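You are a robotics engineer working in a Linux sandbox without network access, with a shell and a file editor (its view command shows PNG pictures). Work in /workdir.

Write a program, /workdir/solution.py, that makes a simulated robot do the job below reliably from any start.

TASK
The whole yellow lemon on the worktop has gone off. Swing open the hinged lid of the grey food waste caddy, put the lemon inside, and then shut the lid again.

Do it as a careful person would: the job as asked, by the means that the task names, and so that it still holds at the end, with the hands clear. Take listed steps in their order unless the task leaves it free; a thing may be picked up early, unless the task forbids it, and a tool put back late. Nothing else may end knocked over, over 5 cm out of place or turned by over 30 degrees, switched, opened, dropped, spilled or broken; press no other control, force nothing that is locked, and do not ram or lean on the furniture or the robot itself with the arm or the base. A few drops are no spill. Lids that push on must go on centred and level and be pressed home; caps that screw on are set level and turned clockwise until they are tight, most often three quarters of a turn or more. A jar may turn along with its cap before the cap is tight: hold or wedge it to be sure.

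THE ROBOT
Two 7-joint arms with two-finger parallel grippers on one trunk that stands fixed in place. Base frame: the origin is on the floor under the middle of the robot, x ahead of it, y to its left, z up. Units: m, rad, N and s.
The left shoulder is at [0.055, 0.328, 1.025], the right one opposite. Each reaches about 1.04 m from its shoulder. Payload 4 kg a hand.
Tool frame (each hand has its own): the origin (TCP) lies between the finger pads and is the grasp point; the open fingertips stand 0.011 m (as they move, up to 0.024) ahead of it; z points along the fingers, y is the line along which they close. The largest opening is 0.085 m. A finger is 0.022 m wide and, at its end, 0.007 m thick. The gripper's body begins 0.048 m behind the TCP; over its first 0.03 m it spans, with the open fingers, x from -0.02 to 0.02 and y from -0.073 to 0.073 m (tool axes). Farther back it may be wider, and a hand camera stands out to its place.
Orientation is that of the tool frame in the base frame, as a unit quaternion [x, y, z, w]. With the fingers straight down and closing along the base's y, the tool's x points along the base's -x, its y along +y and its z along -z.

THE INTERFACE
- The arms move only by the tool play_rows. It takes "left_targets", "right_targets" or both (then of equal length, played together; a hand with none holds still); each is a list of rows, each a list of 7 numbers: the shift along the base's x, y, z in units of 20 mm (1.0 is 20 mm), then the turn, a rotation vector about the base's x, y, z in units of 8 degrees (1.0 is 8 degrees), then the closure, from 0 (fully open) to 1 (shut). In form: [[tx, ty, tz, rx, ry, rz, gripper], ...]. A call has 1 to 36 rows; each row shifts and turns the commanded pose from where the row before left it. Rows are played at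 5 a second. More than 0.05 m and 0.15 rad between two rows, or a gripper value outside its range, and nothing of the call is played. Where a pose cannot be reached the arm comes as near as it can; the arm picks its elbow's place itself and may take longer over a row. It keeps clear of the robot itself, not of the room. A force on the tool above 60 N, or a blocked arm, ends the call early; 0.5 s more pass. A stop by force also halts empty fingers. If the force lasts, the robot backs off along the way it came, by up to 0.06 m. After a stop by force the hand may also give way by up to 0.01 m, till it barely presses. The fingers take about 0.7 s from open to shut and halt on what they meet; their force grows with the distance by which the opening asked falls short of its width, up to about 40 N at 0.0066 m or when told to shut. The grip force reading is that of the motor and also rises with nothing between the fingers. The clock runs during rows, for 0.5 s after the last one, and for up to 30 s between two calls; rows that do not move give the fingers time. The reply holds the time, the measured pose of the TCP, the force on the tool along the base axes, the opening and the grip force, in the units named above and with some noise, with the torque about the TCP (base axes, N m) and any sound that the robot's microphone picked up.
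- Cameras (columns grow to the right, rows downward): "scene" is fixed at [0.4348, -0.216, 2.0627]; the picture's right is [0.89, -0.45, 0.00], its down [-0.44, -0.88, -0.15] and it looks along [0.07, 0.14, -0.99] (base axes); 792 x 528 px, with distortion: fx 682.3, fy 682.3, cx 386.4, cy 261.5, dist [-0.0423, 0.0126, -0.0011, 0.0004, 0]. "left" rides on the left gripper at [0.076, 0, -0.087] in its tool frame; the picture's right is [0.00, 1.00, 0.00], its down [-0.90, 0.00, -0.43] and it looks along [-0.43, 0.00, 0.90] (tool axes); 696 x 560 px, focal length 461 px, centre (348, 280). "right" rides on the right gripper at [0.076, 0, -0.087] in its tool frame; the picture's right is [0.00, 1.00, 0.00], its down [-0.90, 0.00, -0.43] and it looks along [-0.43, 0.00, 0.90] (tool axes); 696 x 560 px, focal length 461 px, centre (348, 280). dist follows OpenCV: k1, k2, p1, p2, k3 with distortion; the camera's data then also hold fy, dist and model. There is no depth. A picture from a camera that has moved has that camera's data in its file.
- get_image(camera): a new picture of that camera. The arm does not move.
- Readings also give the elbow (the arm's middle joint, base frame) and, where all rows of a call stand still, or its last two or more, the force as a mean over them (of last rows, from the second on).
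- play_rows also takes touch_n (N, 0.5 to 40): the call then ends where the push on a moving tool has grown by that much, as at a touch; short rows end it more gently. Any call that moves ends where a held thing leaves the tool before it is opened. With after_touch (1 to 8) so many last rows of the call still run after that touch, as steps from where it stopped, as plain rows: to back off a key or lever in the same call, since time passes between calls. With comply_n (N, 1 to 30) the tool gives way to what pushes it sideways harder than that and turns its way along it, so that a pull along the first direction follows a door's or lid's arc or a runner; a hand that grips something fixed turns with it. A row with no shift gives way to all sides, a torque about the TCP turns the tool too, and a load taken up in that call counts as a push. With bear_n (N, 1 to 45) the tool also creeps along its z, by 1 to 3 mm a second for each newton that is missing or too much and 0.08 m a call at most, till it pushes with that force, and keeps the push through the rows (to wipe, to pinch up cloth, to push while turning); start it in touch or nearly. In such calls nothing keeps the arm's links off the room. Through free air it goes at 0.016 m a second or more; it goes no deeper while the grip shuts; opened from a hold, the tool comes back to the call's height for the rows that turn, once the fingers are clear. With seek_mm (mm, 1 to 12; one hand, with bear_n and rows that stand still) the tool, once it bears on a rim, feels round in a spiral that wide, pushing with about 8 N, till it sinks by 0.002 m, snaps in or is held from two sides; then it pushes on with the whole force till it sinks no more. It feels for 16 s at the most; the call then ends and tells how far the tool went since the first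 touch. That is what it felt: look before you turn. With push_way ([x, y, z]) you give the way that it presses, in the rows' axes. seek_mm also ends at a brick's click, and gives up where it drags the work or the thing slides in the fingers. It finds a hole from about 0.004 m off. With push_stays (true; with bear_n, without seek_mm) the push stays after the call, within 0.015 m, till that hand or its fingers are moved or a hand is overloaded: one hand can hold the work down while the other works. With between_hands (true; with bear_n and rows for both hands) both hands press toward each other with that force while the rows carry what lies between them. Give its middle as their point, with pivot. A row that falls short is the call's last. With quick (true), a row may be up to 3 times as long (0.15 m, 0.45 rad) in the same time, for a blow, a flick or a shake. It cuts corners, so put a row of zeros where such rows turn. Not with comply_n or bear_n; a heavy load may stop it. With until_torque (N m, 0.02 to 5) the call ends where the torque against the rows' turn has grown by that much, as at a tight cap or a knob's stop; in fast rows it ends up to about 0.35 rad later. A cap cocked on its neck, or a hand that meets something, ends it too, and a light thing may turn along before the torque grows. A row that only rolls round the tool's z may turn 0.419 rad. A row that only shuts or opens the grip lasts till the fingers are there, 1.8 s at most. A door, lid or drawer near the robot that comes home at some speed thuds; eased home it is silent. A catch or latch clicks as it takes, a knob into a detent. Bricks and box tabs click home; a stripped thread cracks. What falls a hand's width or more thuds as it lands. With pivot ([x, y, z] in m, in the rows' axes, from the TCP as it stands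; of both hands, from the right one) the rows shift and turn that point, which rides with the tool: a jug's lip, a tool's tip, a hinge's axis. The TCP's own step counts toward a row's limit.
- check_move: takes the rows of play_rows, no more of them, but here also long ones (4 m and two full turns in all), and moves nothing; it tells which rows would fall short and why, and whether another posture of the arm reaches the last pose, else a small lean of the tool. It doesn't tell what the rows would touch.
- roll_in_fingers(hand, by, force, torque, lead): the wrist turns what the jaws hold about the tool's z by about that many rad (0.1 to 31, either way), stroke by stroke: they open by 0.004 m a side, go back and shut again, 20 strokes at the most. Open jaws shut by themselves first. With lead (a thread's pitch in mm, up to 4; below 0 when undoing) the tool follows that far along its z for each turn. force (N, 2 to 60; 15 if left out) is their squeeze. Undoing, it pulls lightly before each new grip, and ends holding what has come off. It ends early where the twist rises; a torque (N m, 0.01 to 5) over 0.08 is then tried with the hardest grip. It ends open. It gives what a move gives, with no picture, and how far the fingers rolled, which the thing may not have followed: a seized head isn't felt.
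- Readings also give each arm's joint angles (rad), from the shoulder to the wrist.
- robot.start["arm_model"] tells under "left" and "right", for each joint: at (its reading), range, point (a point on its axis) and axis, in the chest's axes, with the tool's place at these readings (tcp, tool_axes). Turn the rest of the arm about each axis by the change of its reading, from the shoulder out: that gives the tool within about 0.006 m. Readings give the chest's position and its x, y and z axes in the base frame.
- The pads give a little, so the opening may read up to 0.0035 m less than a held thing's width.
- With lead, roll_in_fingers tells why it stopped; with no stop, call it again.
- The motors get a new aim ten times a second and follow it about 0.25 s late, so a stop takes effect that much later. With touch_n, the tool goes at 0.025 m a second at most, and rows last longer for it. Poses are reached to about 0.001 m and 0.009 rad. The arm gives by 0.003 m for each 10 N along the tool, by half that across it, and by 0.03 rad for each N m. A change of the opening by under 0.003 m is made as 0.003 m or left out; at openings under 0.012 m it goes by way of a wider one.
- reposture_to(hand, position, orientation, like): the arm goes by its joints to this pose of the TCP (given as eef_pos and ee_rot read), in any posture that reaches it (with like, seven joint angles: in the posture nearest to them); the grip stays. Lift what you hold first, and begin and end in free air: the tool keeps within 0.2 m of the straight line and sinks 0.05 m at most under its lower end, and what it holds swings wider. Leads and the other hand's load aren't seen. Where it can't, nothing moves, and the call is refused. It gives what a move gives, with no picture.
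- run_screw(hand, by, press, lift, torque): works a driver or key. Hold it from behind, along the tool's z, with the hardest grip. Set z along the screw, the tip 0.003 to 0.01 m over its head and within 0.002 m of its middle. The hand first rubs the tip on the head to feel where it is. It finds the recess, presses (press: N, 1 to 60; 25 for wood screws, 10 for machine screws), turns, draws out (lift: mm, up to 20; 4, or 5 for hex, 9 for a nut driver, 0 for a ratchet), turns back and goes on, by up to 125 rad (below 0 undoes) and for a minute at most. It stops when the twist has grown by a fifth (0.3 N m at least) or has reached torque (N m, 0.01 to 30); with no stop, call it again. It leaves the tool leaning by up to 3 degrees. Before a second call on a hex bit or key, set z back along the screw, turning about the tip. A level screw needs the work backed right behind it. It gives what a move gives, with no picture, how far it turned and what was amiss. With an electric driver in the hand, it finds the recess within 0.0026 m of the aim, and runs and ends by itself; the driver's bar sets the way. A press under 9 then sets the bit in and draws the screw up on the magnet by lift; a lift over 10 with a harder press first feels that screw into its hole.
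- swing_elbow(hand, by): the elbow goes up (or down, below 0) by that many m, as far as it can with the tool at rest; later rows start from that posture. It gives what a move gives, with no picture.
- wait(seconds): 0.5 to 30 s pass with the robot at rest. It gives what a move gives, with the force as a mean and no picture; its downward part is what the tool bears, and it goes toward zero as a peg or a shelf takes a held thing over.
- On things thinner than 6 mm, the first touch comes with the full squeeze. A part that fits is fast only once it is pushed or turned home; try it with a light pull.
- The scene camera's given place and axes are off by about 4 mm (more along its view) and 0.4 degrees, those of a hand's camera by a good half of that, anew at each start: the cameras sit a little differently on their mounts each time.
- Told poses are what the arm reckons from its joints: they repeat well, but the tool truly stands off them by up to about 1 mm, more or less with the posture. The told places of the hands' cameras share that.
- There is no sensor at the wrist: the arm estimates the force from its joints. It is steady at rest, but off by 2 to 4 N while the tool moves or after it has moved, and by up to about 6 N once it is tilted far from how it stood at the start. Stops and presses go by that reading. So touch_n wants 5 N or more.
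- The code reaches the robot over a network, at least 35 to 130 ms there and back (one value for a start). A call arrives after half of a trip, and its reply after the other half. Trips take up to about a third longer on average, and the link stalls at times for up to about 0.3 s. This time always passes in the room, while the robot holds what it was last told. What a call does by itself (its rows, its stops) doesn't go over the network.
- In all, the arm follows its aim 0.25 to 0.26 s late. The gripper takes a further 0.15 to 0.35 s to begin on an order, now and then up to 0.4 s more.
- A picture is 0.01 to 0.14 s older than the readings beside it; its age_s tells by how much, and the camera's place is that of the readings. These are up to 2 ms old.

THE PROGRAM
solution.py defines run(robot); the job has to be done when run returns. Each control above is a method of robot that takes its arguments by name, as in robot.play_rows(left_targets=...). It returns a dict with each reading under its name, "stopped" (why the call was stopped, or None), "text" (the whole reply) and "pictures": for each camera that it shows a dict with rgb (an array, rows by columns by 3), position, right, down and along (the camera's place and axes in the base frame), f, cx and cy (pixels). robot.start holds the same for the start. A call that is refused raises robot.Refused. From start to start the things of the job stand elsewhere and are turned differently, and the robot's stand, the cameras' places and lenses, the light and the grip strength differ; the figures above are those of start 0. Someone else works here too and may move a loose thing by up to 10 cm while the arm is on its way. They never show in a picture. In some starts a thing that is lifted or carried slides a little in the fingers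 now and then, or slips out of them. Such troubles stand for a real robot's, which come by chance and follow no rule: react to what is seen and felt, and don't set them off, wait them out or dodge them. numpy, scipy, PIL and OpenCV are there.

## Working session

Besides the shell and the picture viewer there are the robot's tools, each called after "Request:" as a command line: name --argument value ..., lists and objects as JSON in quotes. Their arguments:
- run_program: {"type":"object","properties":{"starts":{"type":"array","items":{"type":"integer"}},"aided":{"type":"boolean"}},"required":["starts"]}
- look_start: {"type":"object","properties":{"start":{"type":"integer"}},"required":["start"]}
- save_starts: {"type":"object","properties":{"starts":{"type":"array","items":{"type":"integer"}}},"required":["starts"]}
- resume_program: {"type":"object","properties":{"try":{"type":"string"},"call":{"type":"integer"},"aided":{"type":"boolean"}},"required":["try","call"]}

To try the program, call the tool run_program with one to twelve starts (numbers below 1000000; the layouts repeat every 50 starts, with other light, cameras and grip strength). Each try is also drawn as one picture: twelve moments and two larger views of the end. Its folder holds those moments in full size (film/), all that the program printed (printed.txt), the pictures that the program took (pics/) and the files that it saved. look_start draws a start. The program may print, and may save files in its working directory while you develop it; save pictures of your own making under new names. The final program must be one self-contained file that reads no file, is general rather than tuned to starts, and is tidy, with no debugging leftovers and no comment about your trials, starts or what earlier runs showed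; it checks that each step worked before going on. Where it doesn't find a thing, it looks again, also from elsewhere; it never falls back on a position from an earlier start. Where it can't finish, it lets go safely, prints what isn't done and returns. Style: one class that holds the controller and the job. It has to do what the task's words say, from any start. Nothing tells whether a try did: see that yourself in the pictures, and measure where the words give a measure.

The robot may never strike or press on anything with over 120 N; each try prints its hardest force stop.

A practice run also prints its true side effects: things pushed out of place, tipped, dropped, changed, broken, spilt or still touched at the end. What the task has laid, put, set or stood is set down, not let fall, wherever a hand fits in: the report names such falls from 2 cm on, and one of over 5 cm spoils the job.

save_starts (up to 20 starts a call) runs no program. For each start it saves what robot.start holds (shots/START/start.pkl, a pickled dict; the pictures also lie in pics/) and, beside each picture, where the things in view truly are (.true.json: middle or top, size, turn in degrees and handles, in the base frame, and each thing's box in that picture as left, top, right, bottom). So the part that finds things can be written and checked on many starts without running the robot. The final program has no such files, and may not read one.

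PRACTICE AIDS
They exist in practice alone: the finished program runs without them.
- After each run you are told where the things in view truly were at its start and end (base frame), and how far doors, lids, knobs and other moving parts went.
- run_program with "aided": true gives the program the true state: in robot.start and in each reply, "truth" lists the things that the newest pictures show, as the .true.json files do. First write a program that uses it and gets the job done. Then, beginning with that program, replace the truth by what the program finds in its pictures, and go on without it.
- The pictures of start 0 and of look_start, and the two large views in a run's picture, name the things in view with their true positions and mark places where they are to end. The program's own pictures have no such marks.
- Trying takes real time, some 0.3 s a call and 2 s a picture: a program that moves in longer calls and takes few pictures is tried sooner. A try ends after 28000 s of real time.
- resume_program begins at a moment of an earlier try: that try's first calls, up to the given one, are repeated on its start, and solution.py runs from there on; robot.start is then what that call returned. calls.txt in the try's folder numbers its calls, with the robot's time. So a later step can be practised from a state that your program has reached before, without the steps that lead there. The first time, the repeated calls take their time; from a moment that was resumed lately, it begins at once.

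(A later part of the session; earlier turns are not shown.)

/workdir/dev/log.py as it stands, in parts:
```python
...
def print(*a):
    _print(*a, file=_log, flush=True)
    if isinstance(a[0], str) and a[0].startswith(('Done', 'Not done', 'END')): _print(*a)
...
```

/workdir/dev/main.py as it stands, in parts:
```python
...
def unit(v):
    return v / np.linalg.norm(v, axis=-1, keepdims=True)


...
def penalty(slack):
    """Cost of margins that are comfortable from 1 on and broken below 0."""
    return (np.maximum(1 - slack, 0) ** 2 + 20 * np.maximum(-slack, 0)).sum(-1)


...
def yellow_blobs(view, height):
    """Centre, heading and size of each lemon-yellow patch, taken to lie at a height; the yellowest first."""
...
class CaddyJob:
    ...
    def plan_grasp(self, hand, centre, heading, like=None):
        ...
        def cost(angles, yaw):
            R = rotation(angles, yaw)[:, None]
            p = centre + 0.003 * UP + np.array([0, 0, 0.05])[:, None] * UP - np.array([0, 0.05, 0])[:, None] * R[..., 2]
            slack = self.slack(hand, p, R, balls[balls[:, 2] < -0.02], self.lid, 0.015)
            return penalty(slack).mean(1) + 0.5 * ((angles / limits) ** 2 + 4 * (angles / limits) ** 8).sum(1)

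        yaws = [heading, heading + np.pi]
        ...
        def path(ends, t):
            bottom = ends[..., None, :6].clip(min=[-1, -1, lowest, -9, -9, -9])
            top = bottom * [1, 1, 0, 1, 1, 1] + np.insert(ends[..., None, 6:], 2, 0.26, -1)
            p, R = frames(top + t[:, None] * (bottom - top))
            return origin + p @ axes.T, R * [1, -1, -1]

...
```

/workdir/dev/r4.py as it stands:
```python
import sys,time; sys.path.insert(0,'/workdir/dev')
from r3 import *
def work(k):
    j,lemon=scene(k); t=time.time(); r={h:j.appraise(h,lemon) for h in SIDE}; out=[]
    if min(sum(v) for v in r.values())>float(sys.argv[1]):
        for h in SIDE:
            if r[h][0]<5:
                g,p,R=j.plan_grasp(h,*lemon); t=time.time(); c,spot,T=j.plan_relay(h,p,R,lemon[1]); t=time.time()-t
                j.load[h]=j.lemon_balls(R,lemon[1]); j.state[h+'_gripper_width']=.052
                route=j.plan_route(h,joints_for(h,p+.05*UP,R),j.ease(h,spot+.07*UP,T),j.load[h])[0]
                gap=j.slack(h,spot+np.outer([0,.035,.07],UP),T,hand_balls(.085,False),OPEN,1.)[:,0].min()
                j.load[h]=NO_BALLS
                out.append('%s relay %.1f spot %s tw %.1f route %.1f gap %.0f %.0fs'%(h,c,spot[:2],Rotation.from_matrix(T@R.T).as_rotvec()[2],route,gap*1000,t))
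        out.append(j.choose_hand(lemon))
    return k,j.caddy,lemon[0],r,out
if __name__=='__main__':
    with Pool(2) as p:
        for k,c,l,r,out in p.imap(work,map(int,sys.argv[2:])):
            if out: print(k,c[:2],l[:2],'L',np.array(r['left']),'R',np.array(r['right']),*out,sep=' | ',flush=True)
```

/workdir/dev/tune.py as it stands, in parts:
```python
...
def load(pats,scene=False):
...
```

Request:
run_program --starts '[196,107,103,116,128,111]' --aided true

```text
start 196: the program ran to its end; ended at 200 s after 65 calls; force stops 0; side effects: none; picture: runs/034_start196/film.png
truly, at the start (base frame, m): food waste caddy lid middle [0.605, -0.162, 1.095], turned to -0.0 degrees (shut 0.0, open 108.0); lemon middle [0.847, 0.124, 0.928]; food waste caddy middle [0.604, -0.161, 0.994], turned 48.0 degrees; food waste caddy handle middle [0.534, -0.098, 1.053], turned to -94.0 degrees (shut -94.0, open 94.0); sponge middle [0.697, -0.47, 0.914]; greasy plate middle [0.442, -0.682, 0.91], turned -135.0 degrees
truly, at the end (base frame, m): food waste caddy lid middle [0.595, -0.151, 1.095], turned to -0.0 degrees (shut 0.0, open 108.0); food waste caddy middle [0.595, -0.151, 0.994], turned 48.0 degrees; dish cloth middle [0.11, -0.797, 0.901], its own corners [[0.111, -0.601, 0.901], [-0.08, -0.788, 0.902], [0.106, -0.984, 0.901], [0.297, -0.797, 0.903]], 100% lying open; greasy plate middle [0.442, -0.682, 0.91], turned -135.0 degrees
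truly, parts that move: food waste caddy lid turns from 0 (shut) to 108 (open) degrees: -0 at the start, -0 to 108 on the way, -0 at the end; food waste caddy handle turns from -94 (shut) to 94 (open) degrees: -94 at the start, -94 to -94 on the way, -94 at the end; spray rocker turns from 12 (shut) to 0 (open) degrees: 0 at the start, 0 to 0 on the way, 0 at the end; pause button slides from 3 (shut) to 0 (open) mm: -0 at the start, -0 to -0 on the way, -0 at the end; spray head slides from 0 (shut) to 150 (open) mm: -0 at the start, -0 to -0 on the way, -0 at the end
Done: the lemon lies in the caddy and the lid is shut.
END 199.8 cpu 25

start 107: the program ran to its end; ended at 204 s after 76 calls; force stops 0; side effects: none; picture: runs/034_start107/film.png
truly, at the start (base frame, m): food waste caddy lid middle [0.424, -0.526, 1.096], turned to -0.0 degrees (shut 0.0, open 108.0); lemon middle [0.669, -0.226, 0.928]; food waste caddy middle [0.424, -0.527, 0.995], turned 144.0 degrees; food waste caddy handle middle [0.368, -0.602, 1.054], turned to -94.0 degrees (shut -94.0, open 94.0); sponge middle [0.414, -0.824, 0.914]; greasy plate middle [0.159, -1.036, 0.91], turned -135.0 degrees
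truly, at the end (base frame, m): food waste caddy lid middle [0.452, -0.481, 1.095], turned to -0.0 degrees (shut 0.0, open 108.0); food waste caddy middle [0.452, -0.482, 0.994], turned 144.0 degrees; food waste caddy handle middle [0.397, -0.558, 1.053], turned to -94.0 degrees (shut -94.0, open 94.0); sponge middle [0.414, -0.824, 0.914]
truly, parts that move: food waste caddy lid turns from 0 (shut) to 108 (open) degrees: -0 at the start, -0 to 108 on the way, -0 at the end; food waste caddy handle turns from -94 (shut) to 94 (open) degrees: -94 at the start, -94 to -94 on the way, -94 at the end; pause button slides from 3 (shut) to 0 (open) mm: -0 at the start, -0 to -0 on the way, -0 at the end; spray rocker turns from 12 (shut) to 0 (open) degrees: 0 at the start, 0 to 0 on the way, 0 at the end; spray head slides from 0 (shut) to 150 (open) mm: -0 at the start, -0 to -0 on the way, -0 at the end; tap spout turns from -29 (shut) to 75 (open) degrees: -29.3 at the start, -29.3 to -29.3 on the way, -29.3 at the end; strainer knob slides from 0 (shut) to 4 (open) mm: 0 at the start, 0 to 0 on the way, 0 at the end
Done: the lemon lies in the caddy and the lid is shut.
END 203.5 cpu 26

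start 103: the program ran to its end; ended at 200 s after 65 calls; force stops 0; side effects: none; picture: runs/034_start103/film.png
truly, at the start (base frame, m): food waste caddy lid middle [0.603, -0.206, 1.095], turned to -0.0 degrees (shut 0.0, open 108.0); lemon middle [0.715, 0.252, 0.928]; food waste caddy middle [0.604, -0.206, 0.994], turned -65.0 degrees; food waste caddy handle middle [0.689, -0.167, 1.053], turned to -94.0 degrees (shut -94.0, open 94.0)
truly, at the end (base frame, m): food waste caddy lid middle [0.604, -0.204, 1.095], turned to -0.0 degrees (shut 0.0, open 108.0); lemon middle [0.635, -0.244, 0.932]; food waste caddy middle [0.605, -0.204, 0.994], turned -66.0 degrees
truly, parts that move: food waste caddy lid turns from 0 (shut) to 108 (open) degrees: -0 at the start, -0 to 108 on the way, -0 at the end; food waste caddy handle turns from -94 (shut) to 94 (open) degrees: -94 at the start, -94 to -94 on the way, -94 at the end; pause button slides from 3 (shut) to 0 (open) mm: -0 at the start, -0 to -0 on the way, -0 at the end; spray rocker turns from 12 (shut) to 0 (open) degrees: 0 at the start, 0 to 0 on the way, 0 at the end; spray head slides from 0 (shut) to 150 (open) mm: -0 at the start, -0 to -0 on the way, -0 at the end; tap spout turns from -29 (shut) to 75 (open) degrees: -29.3 at the start, -29.3 to -29.3 on the way, -29.3 at the end
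Done: the lemon lies in the caddy and the lid is shut.
END 199.8 cpu 23

start 116: the program ran to its end; ended at 228 s after 80 calls; force stops 0; side effects: none; picture: runs/034_start116/film.png
truly, at the start (base frame, m): food waste caddy lid middle [0.655, -0.069, 1.095], turned to -0.0 degrees (shut 0.0, open 108.0); lemon middle [0.683, 0.112, 0.928]; food waste caddy middle [0.654, -0.069, 0.994], turned 98.0 degrees; food waste caddy handle middle [0.561, -0.083, 1.053], turned to -94.0 degrees (shut -94.0, open 94.0)
truly, at the end (base frame, m): food waste caddy lid middle [0.651, -0.069, 1.095], turned to -0.0 degrees (shut 0.0, open 108.0); lemon middle [0.672, -0.084, 0.932]; food waste caddy middle [0.65, -0.069, 0.994], turned 98.0 degrees
truly, parts that move: food waste caddy lid turns from 0 (shut) to 108 (open) degrees: -0 at the start, -0 to 108 on the way, -0 at the end; food waste caddy handle turns from -94 (shut) to 94 (open) degrees: -94 at the start, -94 to -94 on the way, -94 at the end; strainer knob slides from 0 (shut) to 4 (open) mm: 0 at the start, 0 to 0 on the way, 0 at the end; top drawer slides from 0 (shut) to 475 (open) mm: 0 at the start, 0 to 0 on the way, 0 at the end; tap spout turns from -29 (shut) to 75 (open) degrees: -29.3 at the start, -29.3 to -29.3 on the way, -29.3 at the end
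Done: the lemon lies in the caddy and the lid is shut.
END 228.3 cpu 25

start 128: the program ran to its end; ended at 265 s after 86 calls; force stops 0; side effects: none; picture: runs/034_start128/film.png
truly, at the start (base frame, m): food waste caddy lid middle [0.667, -0.286, 1.095], turned to -0.0 degrees (shut 0.0, open 108.0); lemon middle [0.64, 0.354, 0.928]; food waste caddy middle [0.666, -0.286, 0.994], turned 116.0 degrees; food waste caddy handle middle [0.582, -0.327, 1.053], turned to -94.0 degrees (shut -94.0, open 94.0)
truly, at the end (base frame, m): food waste caddy lid middle [0.659, -0.288, 1.095], turned to -0.0 degrees (shut 0.0, open 108.0); lemon middle [0.673, -0.281, 0.932]; food waste caddy middle [0.658, -0.289, 0.994], turned 116.0 degrees
truly, parts that move: food waste caddy lid turns from 0 (shut) to 108 (open) degrees: -0 at the start, -0 to 108 on the way, -0 at the end; food waste caddy handle turns from -94 (shut) to 94 (open) degrees: -94 at the start, -94 to -94 on the way, -94 at the end; toaster browning dial turns from 0 (shut) to 250 (open) degrees: 100 at the start, 100 to 100 on the way, 100 at the end
Done: the lemon lies in the caddy and the lid is shut.
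END 264.7 cpu 30

start 111: the program ran to its end; ended at 200 s after 66 calls; force stops 0; side effects: none; picture: runs/034_start111/film.png
truly, at the start (base frame, m): food waste caddy lid middle [0.568, -0.121, 1.095], turned to -0.0 degrees (shut 0.0, open 108.0); lemon middle [0.607, 0.331, 0.928]; food waste caddy middle [0.569, -0.12, 0.994], turned -49.0 degrees; food waste caddy handle middle [0.64, -0.059, 1.053], turned to -94.0 degrees (shut -94.0, open 94.0)
truly, at the end (base frame, m): food waste caddy lid middle [0.571, -0.113, 1.095], turned to -0.0 degrees (shut 0.0, open 108.0); lemon middle [0.574, -0.113, 0.932]; food waste caddy middle [0.572, -0.113, 0.994], turned -48.0 degrees
truly, parts that move: food waste caddy lid turns from 0 (shut) to 108 (open) degrees: -0 at the start, -0 to 108 on the way, -0 at the end; food waste caddy handle turns from -94 (shut) to 94 (open) degrees: -94 at the start, -94 to -94 on the way, -94 at the end; pause button slides from 3 (shut) to 0 (open) mm: -0 at the start, -0 to -0 on the way, -0 at the end; spray rocker turns from 12 (shut) to 0 (open) degrees: 0 at the start, 0 to 0 on the way, 0 at the end; spray head slides from 0 (shut) to 150 (open) mm: -0 at the start, -0 to -0 on the way, -0 at the end; tap spout turns from -29 (shut) to 75 (open) degrees: -29.3 at the start, -29.3 to -29.3 on the way, -29.3 at the end; toaster browning dial turns from 0 (shut) to 250 (open) degrees: 100 at the start, 100 to 100 on the way, 100 at the end; toaster cancel button slides from 0 (shut) to 2 (open) mm: -0 at the start, -0 to -0 on the way, -0 at the end
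Done: the lemon lies in the caddy and the lid is shut.
END 199.7 cpu 22
```

```bash
cd /workdir && for d in runs/034_*; do echo == $d; grep -E '!!|##|confirm False|swing False|HANDOVER|NO ROUTE|LAY|PUT|PICK|FAULT' $d/log.txt | cut -c1-200; done; echo; grep -vE '\.\.|route|appraise' runs/034_start107/log.txt | cut -c1-170 | head -60
```

```text
== runs/034_start103
 88.6 PICK left True 0.052
 95.0 FAULT put_in
 95.0 FAULT lay_down
 95.0 LAY left [0.715 0.253 0.932] 0.052
143.6 PUT left True [0.636, -0.246, 0.932] true [ 0.605 -0.206] lid 108 xy err [-1. -0.] tab err(u,s,n) [-0.2 -1.4 -0.2]
== runs/034_start107
 33.2 confirm False score 0.05 true [ 0.46 -0.47] lid -0 xy err [-37. -58.] tab err(u,s,n) [-67.1  -5.5   1.6]
 38.0 swing False
114.0 PICK right True 0.0492
119.2 FAULT put_in
119.2 FAULT lay_down
119.2 LAY right [ 0.672 -0.224  0.932] 0.0492
157.3 PUT right True [0.454, -0.504, 0.932] true [ 0.453 -0.482] lid 108 xy err [-0.  0.] tab err(u,s,n) [-0.9  3.9 -0.1]
== runs/034_start111
 91.5 PICK left True 0.0508
 98.2 FAULT put_in
 98.2 FAULT lay_down
 98.2 LAY left [0.607 0.327 0.932] 0.0508
143.2 PUT left True [0.575, -0.114, 0.932] true [ 0.573 -0.115] lid 108 xy err [-1.  0.] tab err(u,s,n) [-0.7 -1.   0.8]
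== runs/034_start116
 93.9 PICK left True 0.0515
 99.0 FAULT put_in
111.3 LAY left [0.686 0.112 0.932] 0.0851
143.0 PICK left True 0.0515
169.7 PUT left True [0.674, -0.084, 0.932] true [ 0.652 -0.069] lid 108 xy err [1. 0.] tab err(u,s,n) [-0.8 -0.9  1.2]
== runs/034_start128
 85.5 PICK right False 0.0852
127.9 PICK right True 0.0504
135.2 FAULT put_in
149.6 LAY right [0.641 0.358 0.932] 0.0852
192.6 PICK right True 0.0516
220.3 PUT right True [0.675, -0.283, 0.932] true [ 0.66 -0.29] lid 108 xy err [0. 2.] tab err(u,s,n) [-1.3  0.8  0.2]
== runs/034_start196
 75.8 HANDOVER plan left 4.1 [ 0.738 -0.     0.932]
105.2 PICK right True 0.0532
113.2 FAULT put_in
113.2 FAULT lay_down
113.2 LAY right [0.846 0.124 0.932] 0.0529
153.9 PUT right True [0.604, -0.103, 0.932] true [ 0.594 -0.151] lid 108 xy err [-1.  0.] tab err(u,s,n) [-0.4 -0.3  0.4]

 17.4 find_caddy [ 0.422 -0.529  0.9    0.922  0.001 -0.001] 0 true [ 0.424 -0.527] lid -0 xy err [-2. -2.] tab err(u,s,n) [-3.  -2.4 -1.2]
 17.4 SWING 2.3 right [-0.009 -0.244  1.   ] [-2.5 -2.5 -2.5 -2.5]
 28.6 at right [ 0.421 -0.467  1.255] elbow off 0.012 -> 0.012 [-0.3   0.11 -0.17  1.12  0.29  1.78  1.16]
 28.6 survey 0.0031 score 0.45 true [ 0.424 -0.527] lid -0 xy err [-1. -0.] tab err(u,s,n) [-0.4 -0.7  0.1]
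 31.2 at right [ 0.476 -0.416  1.186] elbow off 0.014 -> 0.014 [-0.26  0.14 -0.2   1.3   0.19  1.53  1.01]
 31.2 confirm True score 0.39 true [ 0.424 -0.527] lid -0 xy err [-0. -0.] tab err(u,s,n) [-0.4  0.   0.7]
 33.2 confirm False score 0.05 true [ 0.46 -0.47] lid -0 xy err [-37. -58.] tab err(u,s,n) [-67.1  -5.5   1.6]
 33.2 back_off 0.0852 [-0.6, -0.9, 0.5] [-0.279, 0.152, -0.187, 1.466, 0.19, 1.337, 1.011]
 38.0 swing False
 43.4 at right [ 0.137 -0.678  1.177] elbow off 0.007 -> 0.007 [-0.88 -0.01  0.47  1.46  0.    1.56  0.  ]
 43.4 find_caddy [ 0.461 -0.474  0.9    0.953  0.001 -0.001] 0 true [ 0.46 -0.47] lid -0 xy err [ 1. -4.] tab err(u,s,n) [-1.7 -3.1 -0. ]
 43.4 SWING 1.6 right [-0.009  0.     1.   ] [ 12.5  -2.5 -20.  -35. ]
 51.3 at right [ 0.424 -0.468  1.261] elbow off 0.005 -> 0.005 [-0.43  0.09  0.03  1.09 -0.11  1.77  1.47]
 51.3 survey 0.0035 score 0.48 true [ 0.46 -0.47] lid -0 xy err [-1. -1.] tab err(u,s,n) [0.2 0.2 1. ]
 54.0 at right [ 0.513 -0.395  1.196] elbow off 0.014 -> 0.014 [-0.36  0.3  -0.11  1.04 -0.19  1.72  1.18]
 54.0 confirm True score 0.36 true [ 0.46 -0.47] lid -0 xy err [-1. -1.] tab err(u,s,n) [-0.3 -0.5  1.1]
 56.0 confirm True score 0.38 true [ 0.46 -0.47] lid -0 xy err [-1. -1.] tab err(u,s,n) [-0.4 -0.6  1.2]
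 61.5 grip right 0.0655 0.0701 23.4 [0.4, 0.0, 0.0]
 75.2 back_off 0.0701 [-0.2, -1.3, 6.2] [-1.672, 0.658, -0.792, 0.991, -0.805, 1.986, 1.63]
 85.7 at right [ 0.278 -0.651  1.228] elbow off 0.113 -> 0.053 [-1.92  0.41 -0.44  1.38 -0.88  1.87  2.12]
 85.7 survey 0.0119 score 0.43 true [ 0.453 -0.482] lid 108 xy err [1. 1.] tab err(u,s,n) [ 0.1  0.6 -0.3]
 85.7 swing True
 92.0 at right [ 0.138 -0.677  1.177] elbow off 0.005 -> 0.005 [-1.5   0.   -0.14  1.44 -0.    1.55  0.01]
 92.0 lemon (array([ 0.675, -0.228,  0.929]), -2.84) [0.669, -0.226, 0.928] 
 92.0 CHOOSE ('right', False)
105.1 at right [ 0.673 -0.228  1.042] elbow off 0.069 -> 0.032 [ 0.08  0.8  -0.26  0.68  0.19  1.64  0.05]
105.1 lemon (array([ 0.671, -0.224,  0.929]), -2.84) [0.669, -0.226, 0.928] 
106.6 at right [ 0.671 -0.224  0.992] elbow off 0.035 -> 0.035 [ 0.08  0.83 -0.26  0.78  0.19  1.54  0.04]
106.6 lemon (array([ 0.672, -0.224,  0.929]), -2.84) [0.669, -0.226, 0.928] 
112.2 grip right 0.0000 0.0497 40.6 [1.3, -1.1, 2.6]
114.0 PICK right True 0.0492
119.2 at right [ 0.44  -0.462  1.161] elbow off 0.047 -> 0.047 [-0.75  0.25 -0.57  1.24  0.13  1.68  2.01]
119.2 FAULT put_in
119.2 FAULT lay_down
119.2 LAY right [ 0.672 -0.224  0.932] 0.0492
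126.8 at right [ 0.138 -0.678  1.177] elbow off 0.006 -> 0.006 [-1.36  0.   -0.01  1.44  0.    1.56  0.01]
126.8 find_caddy [ 0.453 -0.484  0.9    0.935 -0.001  0.   ] 108 true [ 0.453 -0.482] lid 108 xy err [ 0. -2.] tab err(u,s,n) [0.4 1.5 1.5]
137.2 at right [ 0.467 -0.477  1.159] elbow off 0.057 -> 0.057 [-0.72  0.35 -0.58  1.12  0.18  1.73  1.89]
137.2 survey 0.0028 score 0.54 true [ 0.453 -0.482] lid 108 xy err [-0.  0.] tab err(u,s,n) [-0.9  3.9 -0.1]
151.3 grip right 0.0720 0.0725 0.0 [0.3, -1.0, -0.8]
151.3 set_down [ 0.453 -0.5    0.952] [ 0.453 -0.5    0.939] tilt 1
157.3 inside True [0.454, -0.504, 0.932]
157.3 PUT right True [0.454, -0.504, 0.932] true [ 0.453 -0.482] lid 108 xy err [-0.  0.] tab err(u,s,n) [-0.9  3.9 -0.1]
157.3 SWING 1.7 right [-0.009  0.     1.   ] [ 12.5  -2.5 -22.5 -35. ]
162.9 at right [ 0.275 -0.657  1.226] elbow off 0.033 -> 0.033 [-1.77  0.43 -0.26  1.3  -0.89  1.97  2.14]
162.9 survey 0.0022 score 0.45 true [ 0.453 -0.482] lid 108 xy err [-1.  1.] tab err(u,s,n) [-0.1  0.5 -0.3]
167.7 at right [ 0.31  -0.688  1.317] elbow off 0.078 -> 0.078 [-1.78  0.7  -0.66  0.84 -0.95  2.05  1.6 ]
167.7 confirm True score 0.52 true [ 0.453 -0.482] lid 108 xy err [0. 1.] tab err(u,s,n) [-0.1  0.6 -0.5]
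169.6 confirm True score 0.52 true [ 0.453 -0.482] lid 108 xy err [-1.  1.] tab err(u,s,n) [-0.   0.6 -0.6]
174.7 grip right 0.0655 0.0701 24.3 [-0.1, -1.7, 0.9]
189.8 back_off 0.0701 [-1.0, -0.6, 2.2] [-0.784, 0.379, -0.777, 1.323, 0.086, 1.428, 1.0]
197.2 at right [ 0.421 -0.468  1.257] elbow off 0.034 -> 0.034 [-1.01  0.13 -0.73  1.09  0.05  1.76  1.36]
197.2 survey 0.0017 score 0.52 true [ 0.452 -0.482] lid -0 xy err [-1.  0.] tab err(u,s,n) [ 0.4  1.1 -0.1]
197.2 swing True
203.5 at right [ 0.138 -0.677  1.178] elbow off 0.005 -> 0.005 [-1.46  0.   -0.1   1.44  0.    1.56  0.  ]
203.5 find_caddy [ 0.453 -0.485  0.9    0.948  0.001 -0.002] 0 true [ 0.452 -0.482] lid -0 xy err [ 1. -3.] tab err(u,s,n) [-1.8 -2.1  0. ]
Done: the lemon lies in the caddy and the lid is shut.
END 203.5 cpu 26
```

```bash
cd /workdir && grep -B8 -A3 'PICK right False' runs/034_start128/log.txt | cut -c1-260; cp dev/main.py dev/main_v6.py; cp dev/main.py solution.py; python -m pyflakes solution.py 2>&1 | head; awk 'length>135' solution.py | wc -l; grep -nE '#' solution.py; diff dev/main_v5.py solution.py
```

```text
 68.2 at right [ 0.138 -0.677  1.177] elbow off 0.006 -> 0.006 [-1.02 -0.01  0.34  1.46  0.    1.55 -0.  ]
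 68.2 lemon (array([0.635, 0.35 , 0.929]), -1.55) [0.64, 0.354, 0.928] 
 68.2 appraise left [0.635 0.35  0.929] [0.    0.52  3.553]
 68.2 appraise right [0.635 0.35  0.929] [1.26  0.514 0.71 ]
 68.2 CHOOSE ('right', False)
 68.2 route right 0.03 gap 69
 85.5 at right [0.614 0.275 1.01 ] elbow off 0.032 -> 0.032 [ 0.6   0.9  -0.21  0.87 -0.38  0.77 -2.22]
 85.5 lemon (array([0.64 , 0.361, 0.929]), -0.84) [0.64, 0.354, 0.928] 
 85.5 PICK right False 0.0852
 85.5 route right 0.03 gap 70
 99.3 at right [ 0.138 -0.676  1.177] elbow off 0.006 -> 0.006 [-1.03 -0.01  0.32  1.46  0.    1.55  0.  ]
 99.3 find_caddy [ 0.654 -0.289  0.9    0.448  0.001  0.   ] 108 true [ 0.66 -0.29] lid 108 xy err [-6.  1.] tab err(u,s,n) [0.6 4.3 4.5]
python3.13: No module named pyflakes
0
9:CLEAR_DEPTH = 0.39  # behind this much of the worktop stand the tap and the washing-up
17:# The caddy's frame: origin under its middle, x toward the tab, z up. The lid's frame starts at the hinge.
22:RIM, RIM_RADIUS = np.array([(0.187, 0, 0.005), (0.187, 0, 0.007)]), 0.005  # the lid's rounded edge beside the tab
29:RELAY_COST = 3.0  # of passing the lemon from one arm to the other, in the planner's measure
31:# Pinches of the tab's two ends: where across the pad they lie, the hand's roll, and the hand's range
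32:# of lean toward the hinge, on the way and with the lid shut (degrees, 0 is square to the lid).
37:# ---------------------------------------------------------------- geometry
102:# ---------------------------------------------------------------- arm and hand
166:# ---------------------------------------------------------------- pictures
424:    # ------------------------------------------------------------ moving
526:    # ------------------------------------------------------------ seeing
597:            # The shut caddy looks much the same from behind.
615:                # Seen end-on the lemon looks round and shows no heading.
636:    # ------------------------------------------------------------ planning
652:        # With the elbow swung to the best side, the wrist has to bend only this much.
705:            # Half a stride is taken off each gap, so that the thin lid can't hide between two poses.
710:                # A load stays low and over the middle of the free strip, where a slip does least harm.
749:                    # A rolled pinch creeps along the pads when it pivots on the tab.
847:    # ------------------------------------------------------------ the lid
850:        # Leaning a little more keeps the gap from costing any reach.
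867:        # Closing fingers also advance, so most of their closing is done before they touch.
880:        # The upright lid is kept in slight tension: pushed down, it would tip the caddy backward.
915:            # The open lid would give way to the fingers, so only the shut one is pressed.
923:    # ------------------------------------------------------------ the lemon
1022:    # ------------------------------------------------------------ the job
28a29
> RELAY_COST = 3.0  # of passing the lemon from one arm to the other, in the planner's measure
610c611
<     def spot_lemon(self, view):
---
>     def spot_lemon(self, view, expected=None):
614c615,616
<                 return centre, heading
---
>                 # Seen end-on the lemon looks round and shows no heading.
>                 return centre, expected[1] if expected and long < 1.12 * short else heading
709c711
<                 costs += ((p @ self.inward - self.front - 0.13) / 0.12) ** 4 + 2 * (p[..., 2] - WORKTOP)
---
>                 costs += np.minimum(((p @ self.inward - self.front - 0.13) / 0.12) ** 4, 6) + 2 * (p[..., 2] - WORKTOP)
796c798,799
<             return (costs.mean(1) + costs.max(1) + 60 * np.abs(ends[:, 2] - lowest) + 1000 * inside
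---
>             short = ends[:, 2] - lowest
>             return (costs.mean(1) + costs.max(1) + 60 * np.abs(short) + 240 * (short - 0.02).clip(min=0) + 1000 * inside
819a823,846
>     def plan_relay(self, hand, p, R, heading):
>         """The cost and pose of the best place between a gripped lemon and the caddy to lay it down for the other arm."""
>         (other,), balls, options = set(SIDE) - {hand}, hand_balls(FULL_OPENING, with_fingertips=False), []
>         for share in (0.0, 0.15, 0.3, 0.45, 0.6):
>             spot = p + share * (self.caddy[:3] - p) * [1, 1, 0]
>             for twist in np.linspace(-1.5, 1.5, 7):
>                 turned, lemon = turn(2, twist) @ R, (spot - 0.003 * UP, heading + twist)
>                 stops = spot + np.array([0 * UP, 0.07 * UP, -0.1 * turned[:, 2]])
>                 laying = penalty(self.slack(hand, stops, turned, balls, self.lid, 0.03)).max() + 0.1 * abs(twist)
>                 options.append((laying + self.plan_grasp(other, *lemon)[0], laying, spot, turned, lemon))
>         _, laying, spot, turned, lemon = min(options, key=lambda option: option[0])
>         carry = self.plan_route(hand, joints_for(hand, p + 0.05 * UP, R), (spot + 0.07 * UP, turned), self.lemon_balls(R, heading))[0]
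>         return carry + laying + sum(self.appraise(other, lemon)), spot, turned
> 
>     def choose_hand(self, lemon):
>         """The hand that fetches the lemon, and whether it has to pass it on to the other."""
>         costs = {hand: self.appraise(hand, lemon) for hand in SIDE}
>         ways = [(sum(costs[hand]), hand, False) for hand in SIDE]
>         for hand in SIDE:
>             if costs[hand][0] + RELAY_COST < min(ways)[0]:
>                 relay = self.plan_relay(hand, *self.plan_grasp(hand, *lemon)[1:], lemon[1])[0]
>                 ways.append((costs[hand][0] + RELAY_COST + relay, hand, True))
>         return min(ways)[1:]
> 
914c941
<             expected, lemon = lemon, self.spot_lemon(self.look(hand))
---
>             expected, lemon = lemon, self.spot_lemon(self.look(hand), lemon)
942,946c969,972
<         """Put the held lemon back on the worktop, at a pose like the one that picked it up."""
<         if not self.travel(hand, p + 0.04 * UP, R) and self.holds_lemon(hand):
<             self.unfold(hand, WORKTOP + 0.45)
<             self.travel(hand, p + 0.04 * UP, R)
<         if self.holds_lemon(hand):
---
>         """Lay the held lemon on the worktop at a pose like the one that picked it up; it stays held unless it gets there."""
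>         if self.travel(hand, *self.ease(hand, p + 0.07 * UP, R)):
>             self.follow(hand, p + 0.01 * UP, R, step=0.005, touch_n=15)
>         if self.holds_lemon(hand) and np.linalg.norm(self.pose(hand)[0] - p) < 0.03:
950,962d975
<     def hand_over(self, hand, heading):
<         """Lay the held lemon beside the caddy, where and how the other arm takes it best."""
<         (other,), (p, R) = set(SIDE) - {hand}, self.picked_at
<         along, options = np.cross(UP, self.inward), []
<         side = np.sign((p - self.caddy[:3]) @ along)
<         for offset in (0.22, 0.27, 0.33, 0.4):
<             spot = (self.caddy[:3] @ along + side * offset) * along + (self.front + 0.11) * self.inward + p[2] * UP
<             bearing = np.arctan2(*(spot - shoulder(other))[1::-1])
<             turned = turn(2, (bearing - heading + np.pi / 2) % np.pi - np.pi / 2) @ R
<             cost = penalty(self.slack(hand, spot + 0.04 * UP, turned, self.balls(hand), self.lid, 0.03))
<             options.append((cost + sum(self.appraise(other, (spot, bearing))), spot, turned))
<         self.lay_down(hand, *min(options, key=lambda option: option[0])[1:])
< 
994,1000c1007,1011
<             costs = {hand: self.appraise(hand, lemon) for hand in SIDE}
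<             ways = {(a, b): costs[a][0] + (costs[a][1] if a == b else 4.5) + costs[b][2] for a in SIDE for b in SIDE}
<             picker, placer = min(ways, key=ways.get)
<             if self.pick_lemon(picker, lemon):
<                 if picker != placer:
<                     self.hand_over(picker, lemon[1])
<                 elif self.put_in(picker):
---
>             hand, passes_on = self.choose_hand(lemon)
>             if self.pick_lemon(hand, lemon):
>                 if passes_on:
>                     self.lay_down(hand, *self.plan_relay(hand, *self.picked_at, lemon[1])[1:])
>                 elif self.put_in(hand):
1003a1015,1018
>             if self.holds_lemon(hand):
>                 if self.lid == OPEN and self.put_in(hand):
>                     return
>                 break
1009a1025
>         """Open both hands; a held lemon is first laid back where it was, and is never let fall."""
1013c1029
<             if self.opening[hand] != FULL_OPENING:
---
>             if self.opening[hand] != FULL_OPENING and not self.holds_lemon(hand):
```

```bash
cd /workdir && python - <<'E'
import sys,pickle,glob; sys.path.insert(0,'/workdir/dev')
from main import *
r=[];ims=[]
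for f in sorted(glob.glob('/workdir/runs/03[134]*/views.pkl')+glob.glob('/workdir/runs/02[0-7]*/views.pkl')):
    for v in pickle.load(open(f,'rb')):
        if v['why']=='pick_lemon' and v['truth'].get('lemon',{}).get('corners'):
            b=[b for b in yellow_blobs(v['view'],.929) if .04<b[2][0]<.078]
            t=v['truth']['lemon']; k=np.array(t['corners'])-t['centre']; a=k[np.linalg.norm(k,axis=1).argmax()]
            if b:
                el=np.degrees(np.arcsin(unit(v['view']['position']-b[0][0])[2]))
                r.append((el,b[0][2][1]/b[0][2][0],abs((b[0][1]-np.arctan2(a[1],a[0])+np.pi/2)%np.pi-np.pi/2),1000*np.linalg.norm((b[0][0]-t['centre'])[:2]),1000*b[0][2][0]))
                if '034_start128' in f and v['t']<130: ims.append(v['view']['rgb'])
r=np.array(sorted(r)); print(len(r)); np.set_printoptions(precision=2,suppress=True); print(r[:16])
cv2.imwrite('dev/z.png',np.hstack(ims[:2])[...,::-1])
E
```

```text
184
[[18.8   1.12  0.35  4.47 56.49]
 [24.06  1.12  0.64  6.82 56.06]
 [24.88  1.12  0.63  5.29 55.97]
 [25.7   1.04  0.8   1.81 57.5 ]
 [30.98  1.19  0.09  3.85 56.5 ]
 [31.02  1.09  0.13  1.65 57.84]
 [37.15  1.23  0.08  2.96 56.37]
 [38.05  1.18  0.1   5.14 56.08]
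 [38.44  1.15  0.12  1.83 57.5 ]
 [45.55  1.23  0.07  4.19 56.68]
 [45.99  1.19  0.03  2.83 58.13]
 [47.09  1.26  0.04  4.   57.02]
 [49.52  1.28  0.04  3.25 56.27]
 [50.24  1.2   0.08  3.38 58.69]
 [51.61  1.28  0.06  3.63 57.34]
 [51.87  1.29  0.05  2.44 56.1 ]]
```

View /workdir/dev/z.png

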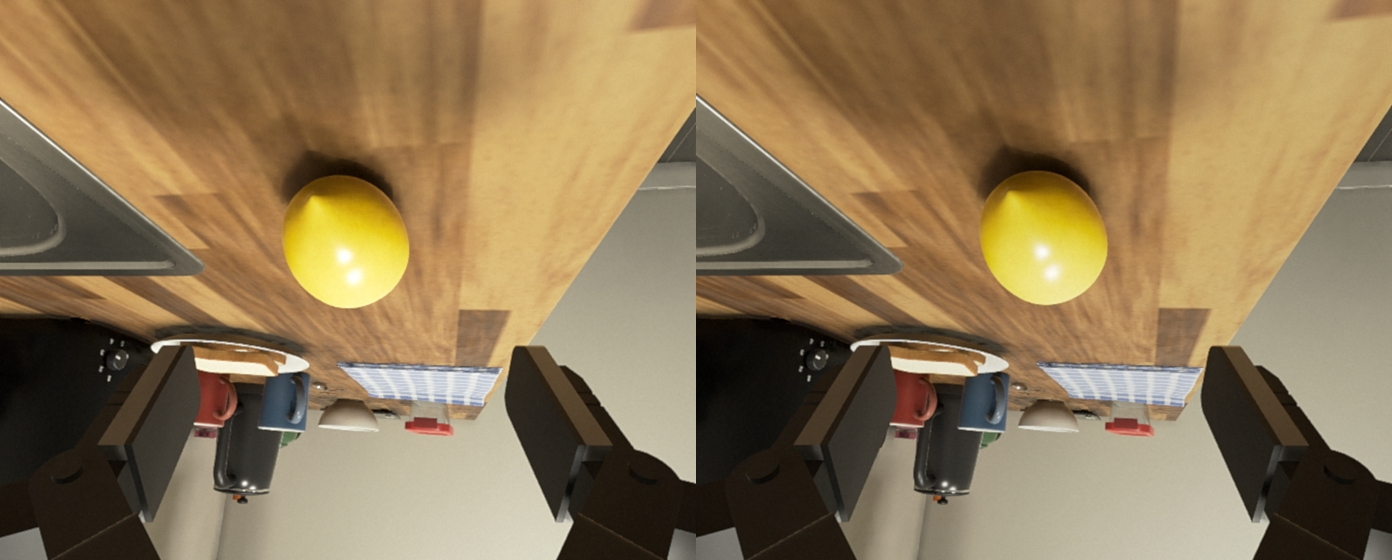

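```bash
cd /workdir && python - <<'E'
s=open('dev/main.py').read()
def rep(a,b):
    global s
    assert s.count(a)==1,(s.count(a),a)
    s=s.replace(a,b)
rep('long < 1.12 * short','long < 1.2 * short')
rep('''            return penalty(slack).mean(1) + 0.5 * ((angles / limits) ** 2 + 4 * (angles / limits) ** 8).sum(1)
''','''            camera_below = (-R[:, 0, 2, 0]).clip(min=0)
            return penalty(slack).mean(1) + 0.5 * ((angles / limits) ** 2 + 4 * (angles / limits) ** 8).sum(1) + 0.3 * camera_below
''')
open('dev/main.py','w').write(s)
E
cp dev/main.py dev/main_v6.py; cp dev/main.py solution.py; OMP_NUM_THREADS=1 OPENBLAS_NUM_THREADS=1 python dev/r4.py 0 46 49 28 | cut -c1-260
```

```text
46 | [ 0.6  -0.16] | [0.85 0.12] | L | [ 0.29  0.85 17.86] | R | [2.55 2.14 0.  ] | left relay 2.8 spot [0.77 0.04] tw -0.5 route 0.2 gap 30 2s | right relay 20.2 spot [0.77 0.04] tw -0.5 route 1.4 gap 38 2s | ('right', False)
49 | [ 0.65 -0.34] | [0.59 0.35] | L | [ 0.    0.93 13.81] | R | [23.3   1.12  0.01] | left relay 1.1 spot [0.62 0.04] tw 0.0 route 0.2 gap 56 2s | ('left', True)
28 | [ 0.67 -0.29] | [0.64 0.35] | L | [0.   0.67 3.53] | R | [1.56 0.58 0.83] | left relay 1.6 spot [0.65 0.16] tw -0.5 route 0.2 gap 56 2s | right relay 4.2 spot [0.64 0.26] tw 0.0 route 0.3 gap 40 2s | ('right', False)
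```

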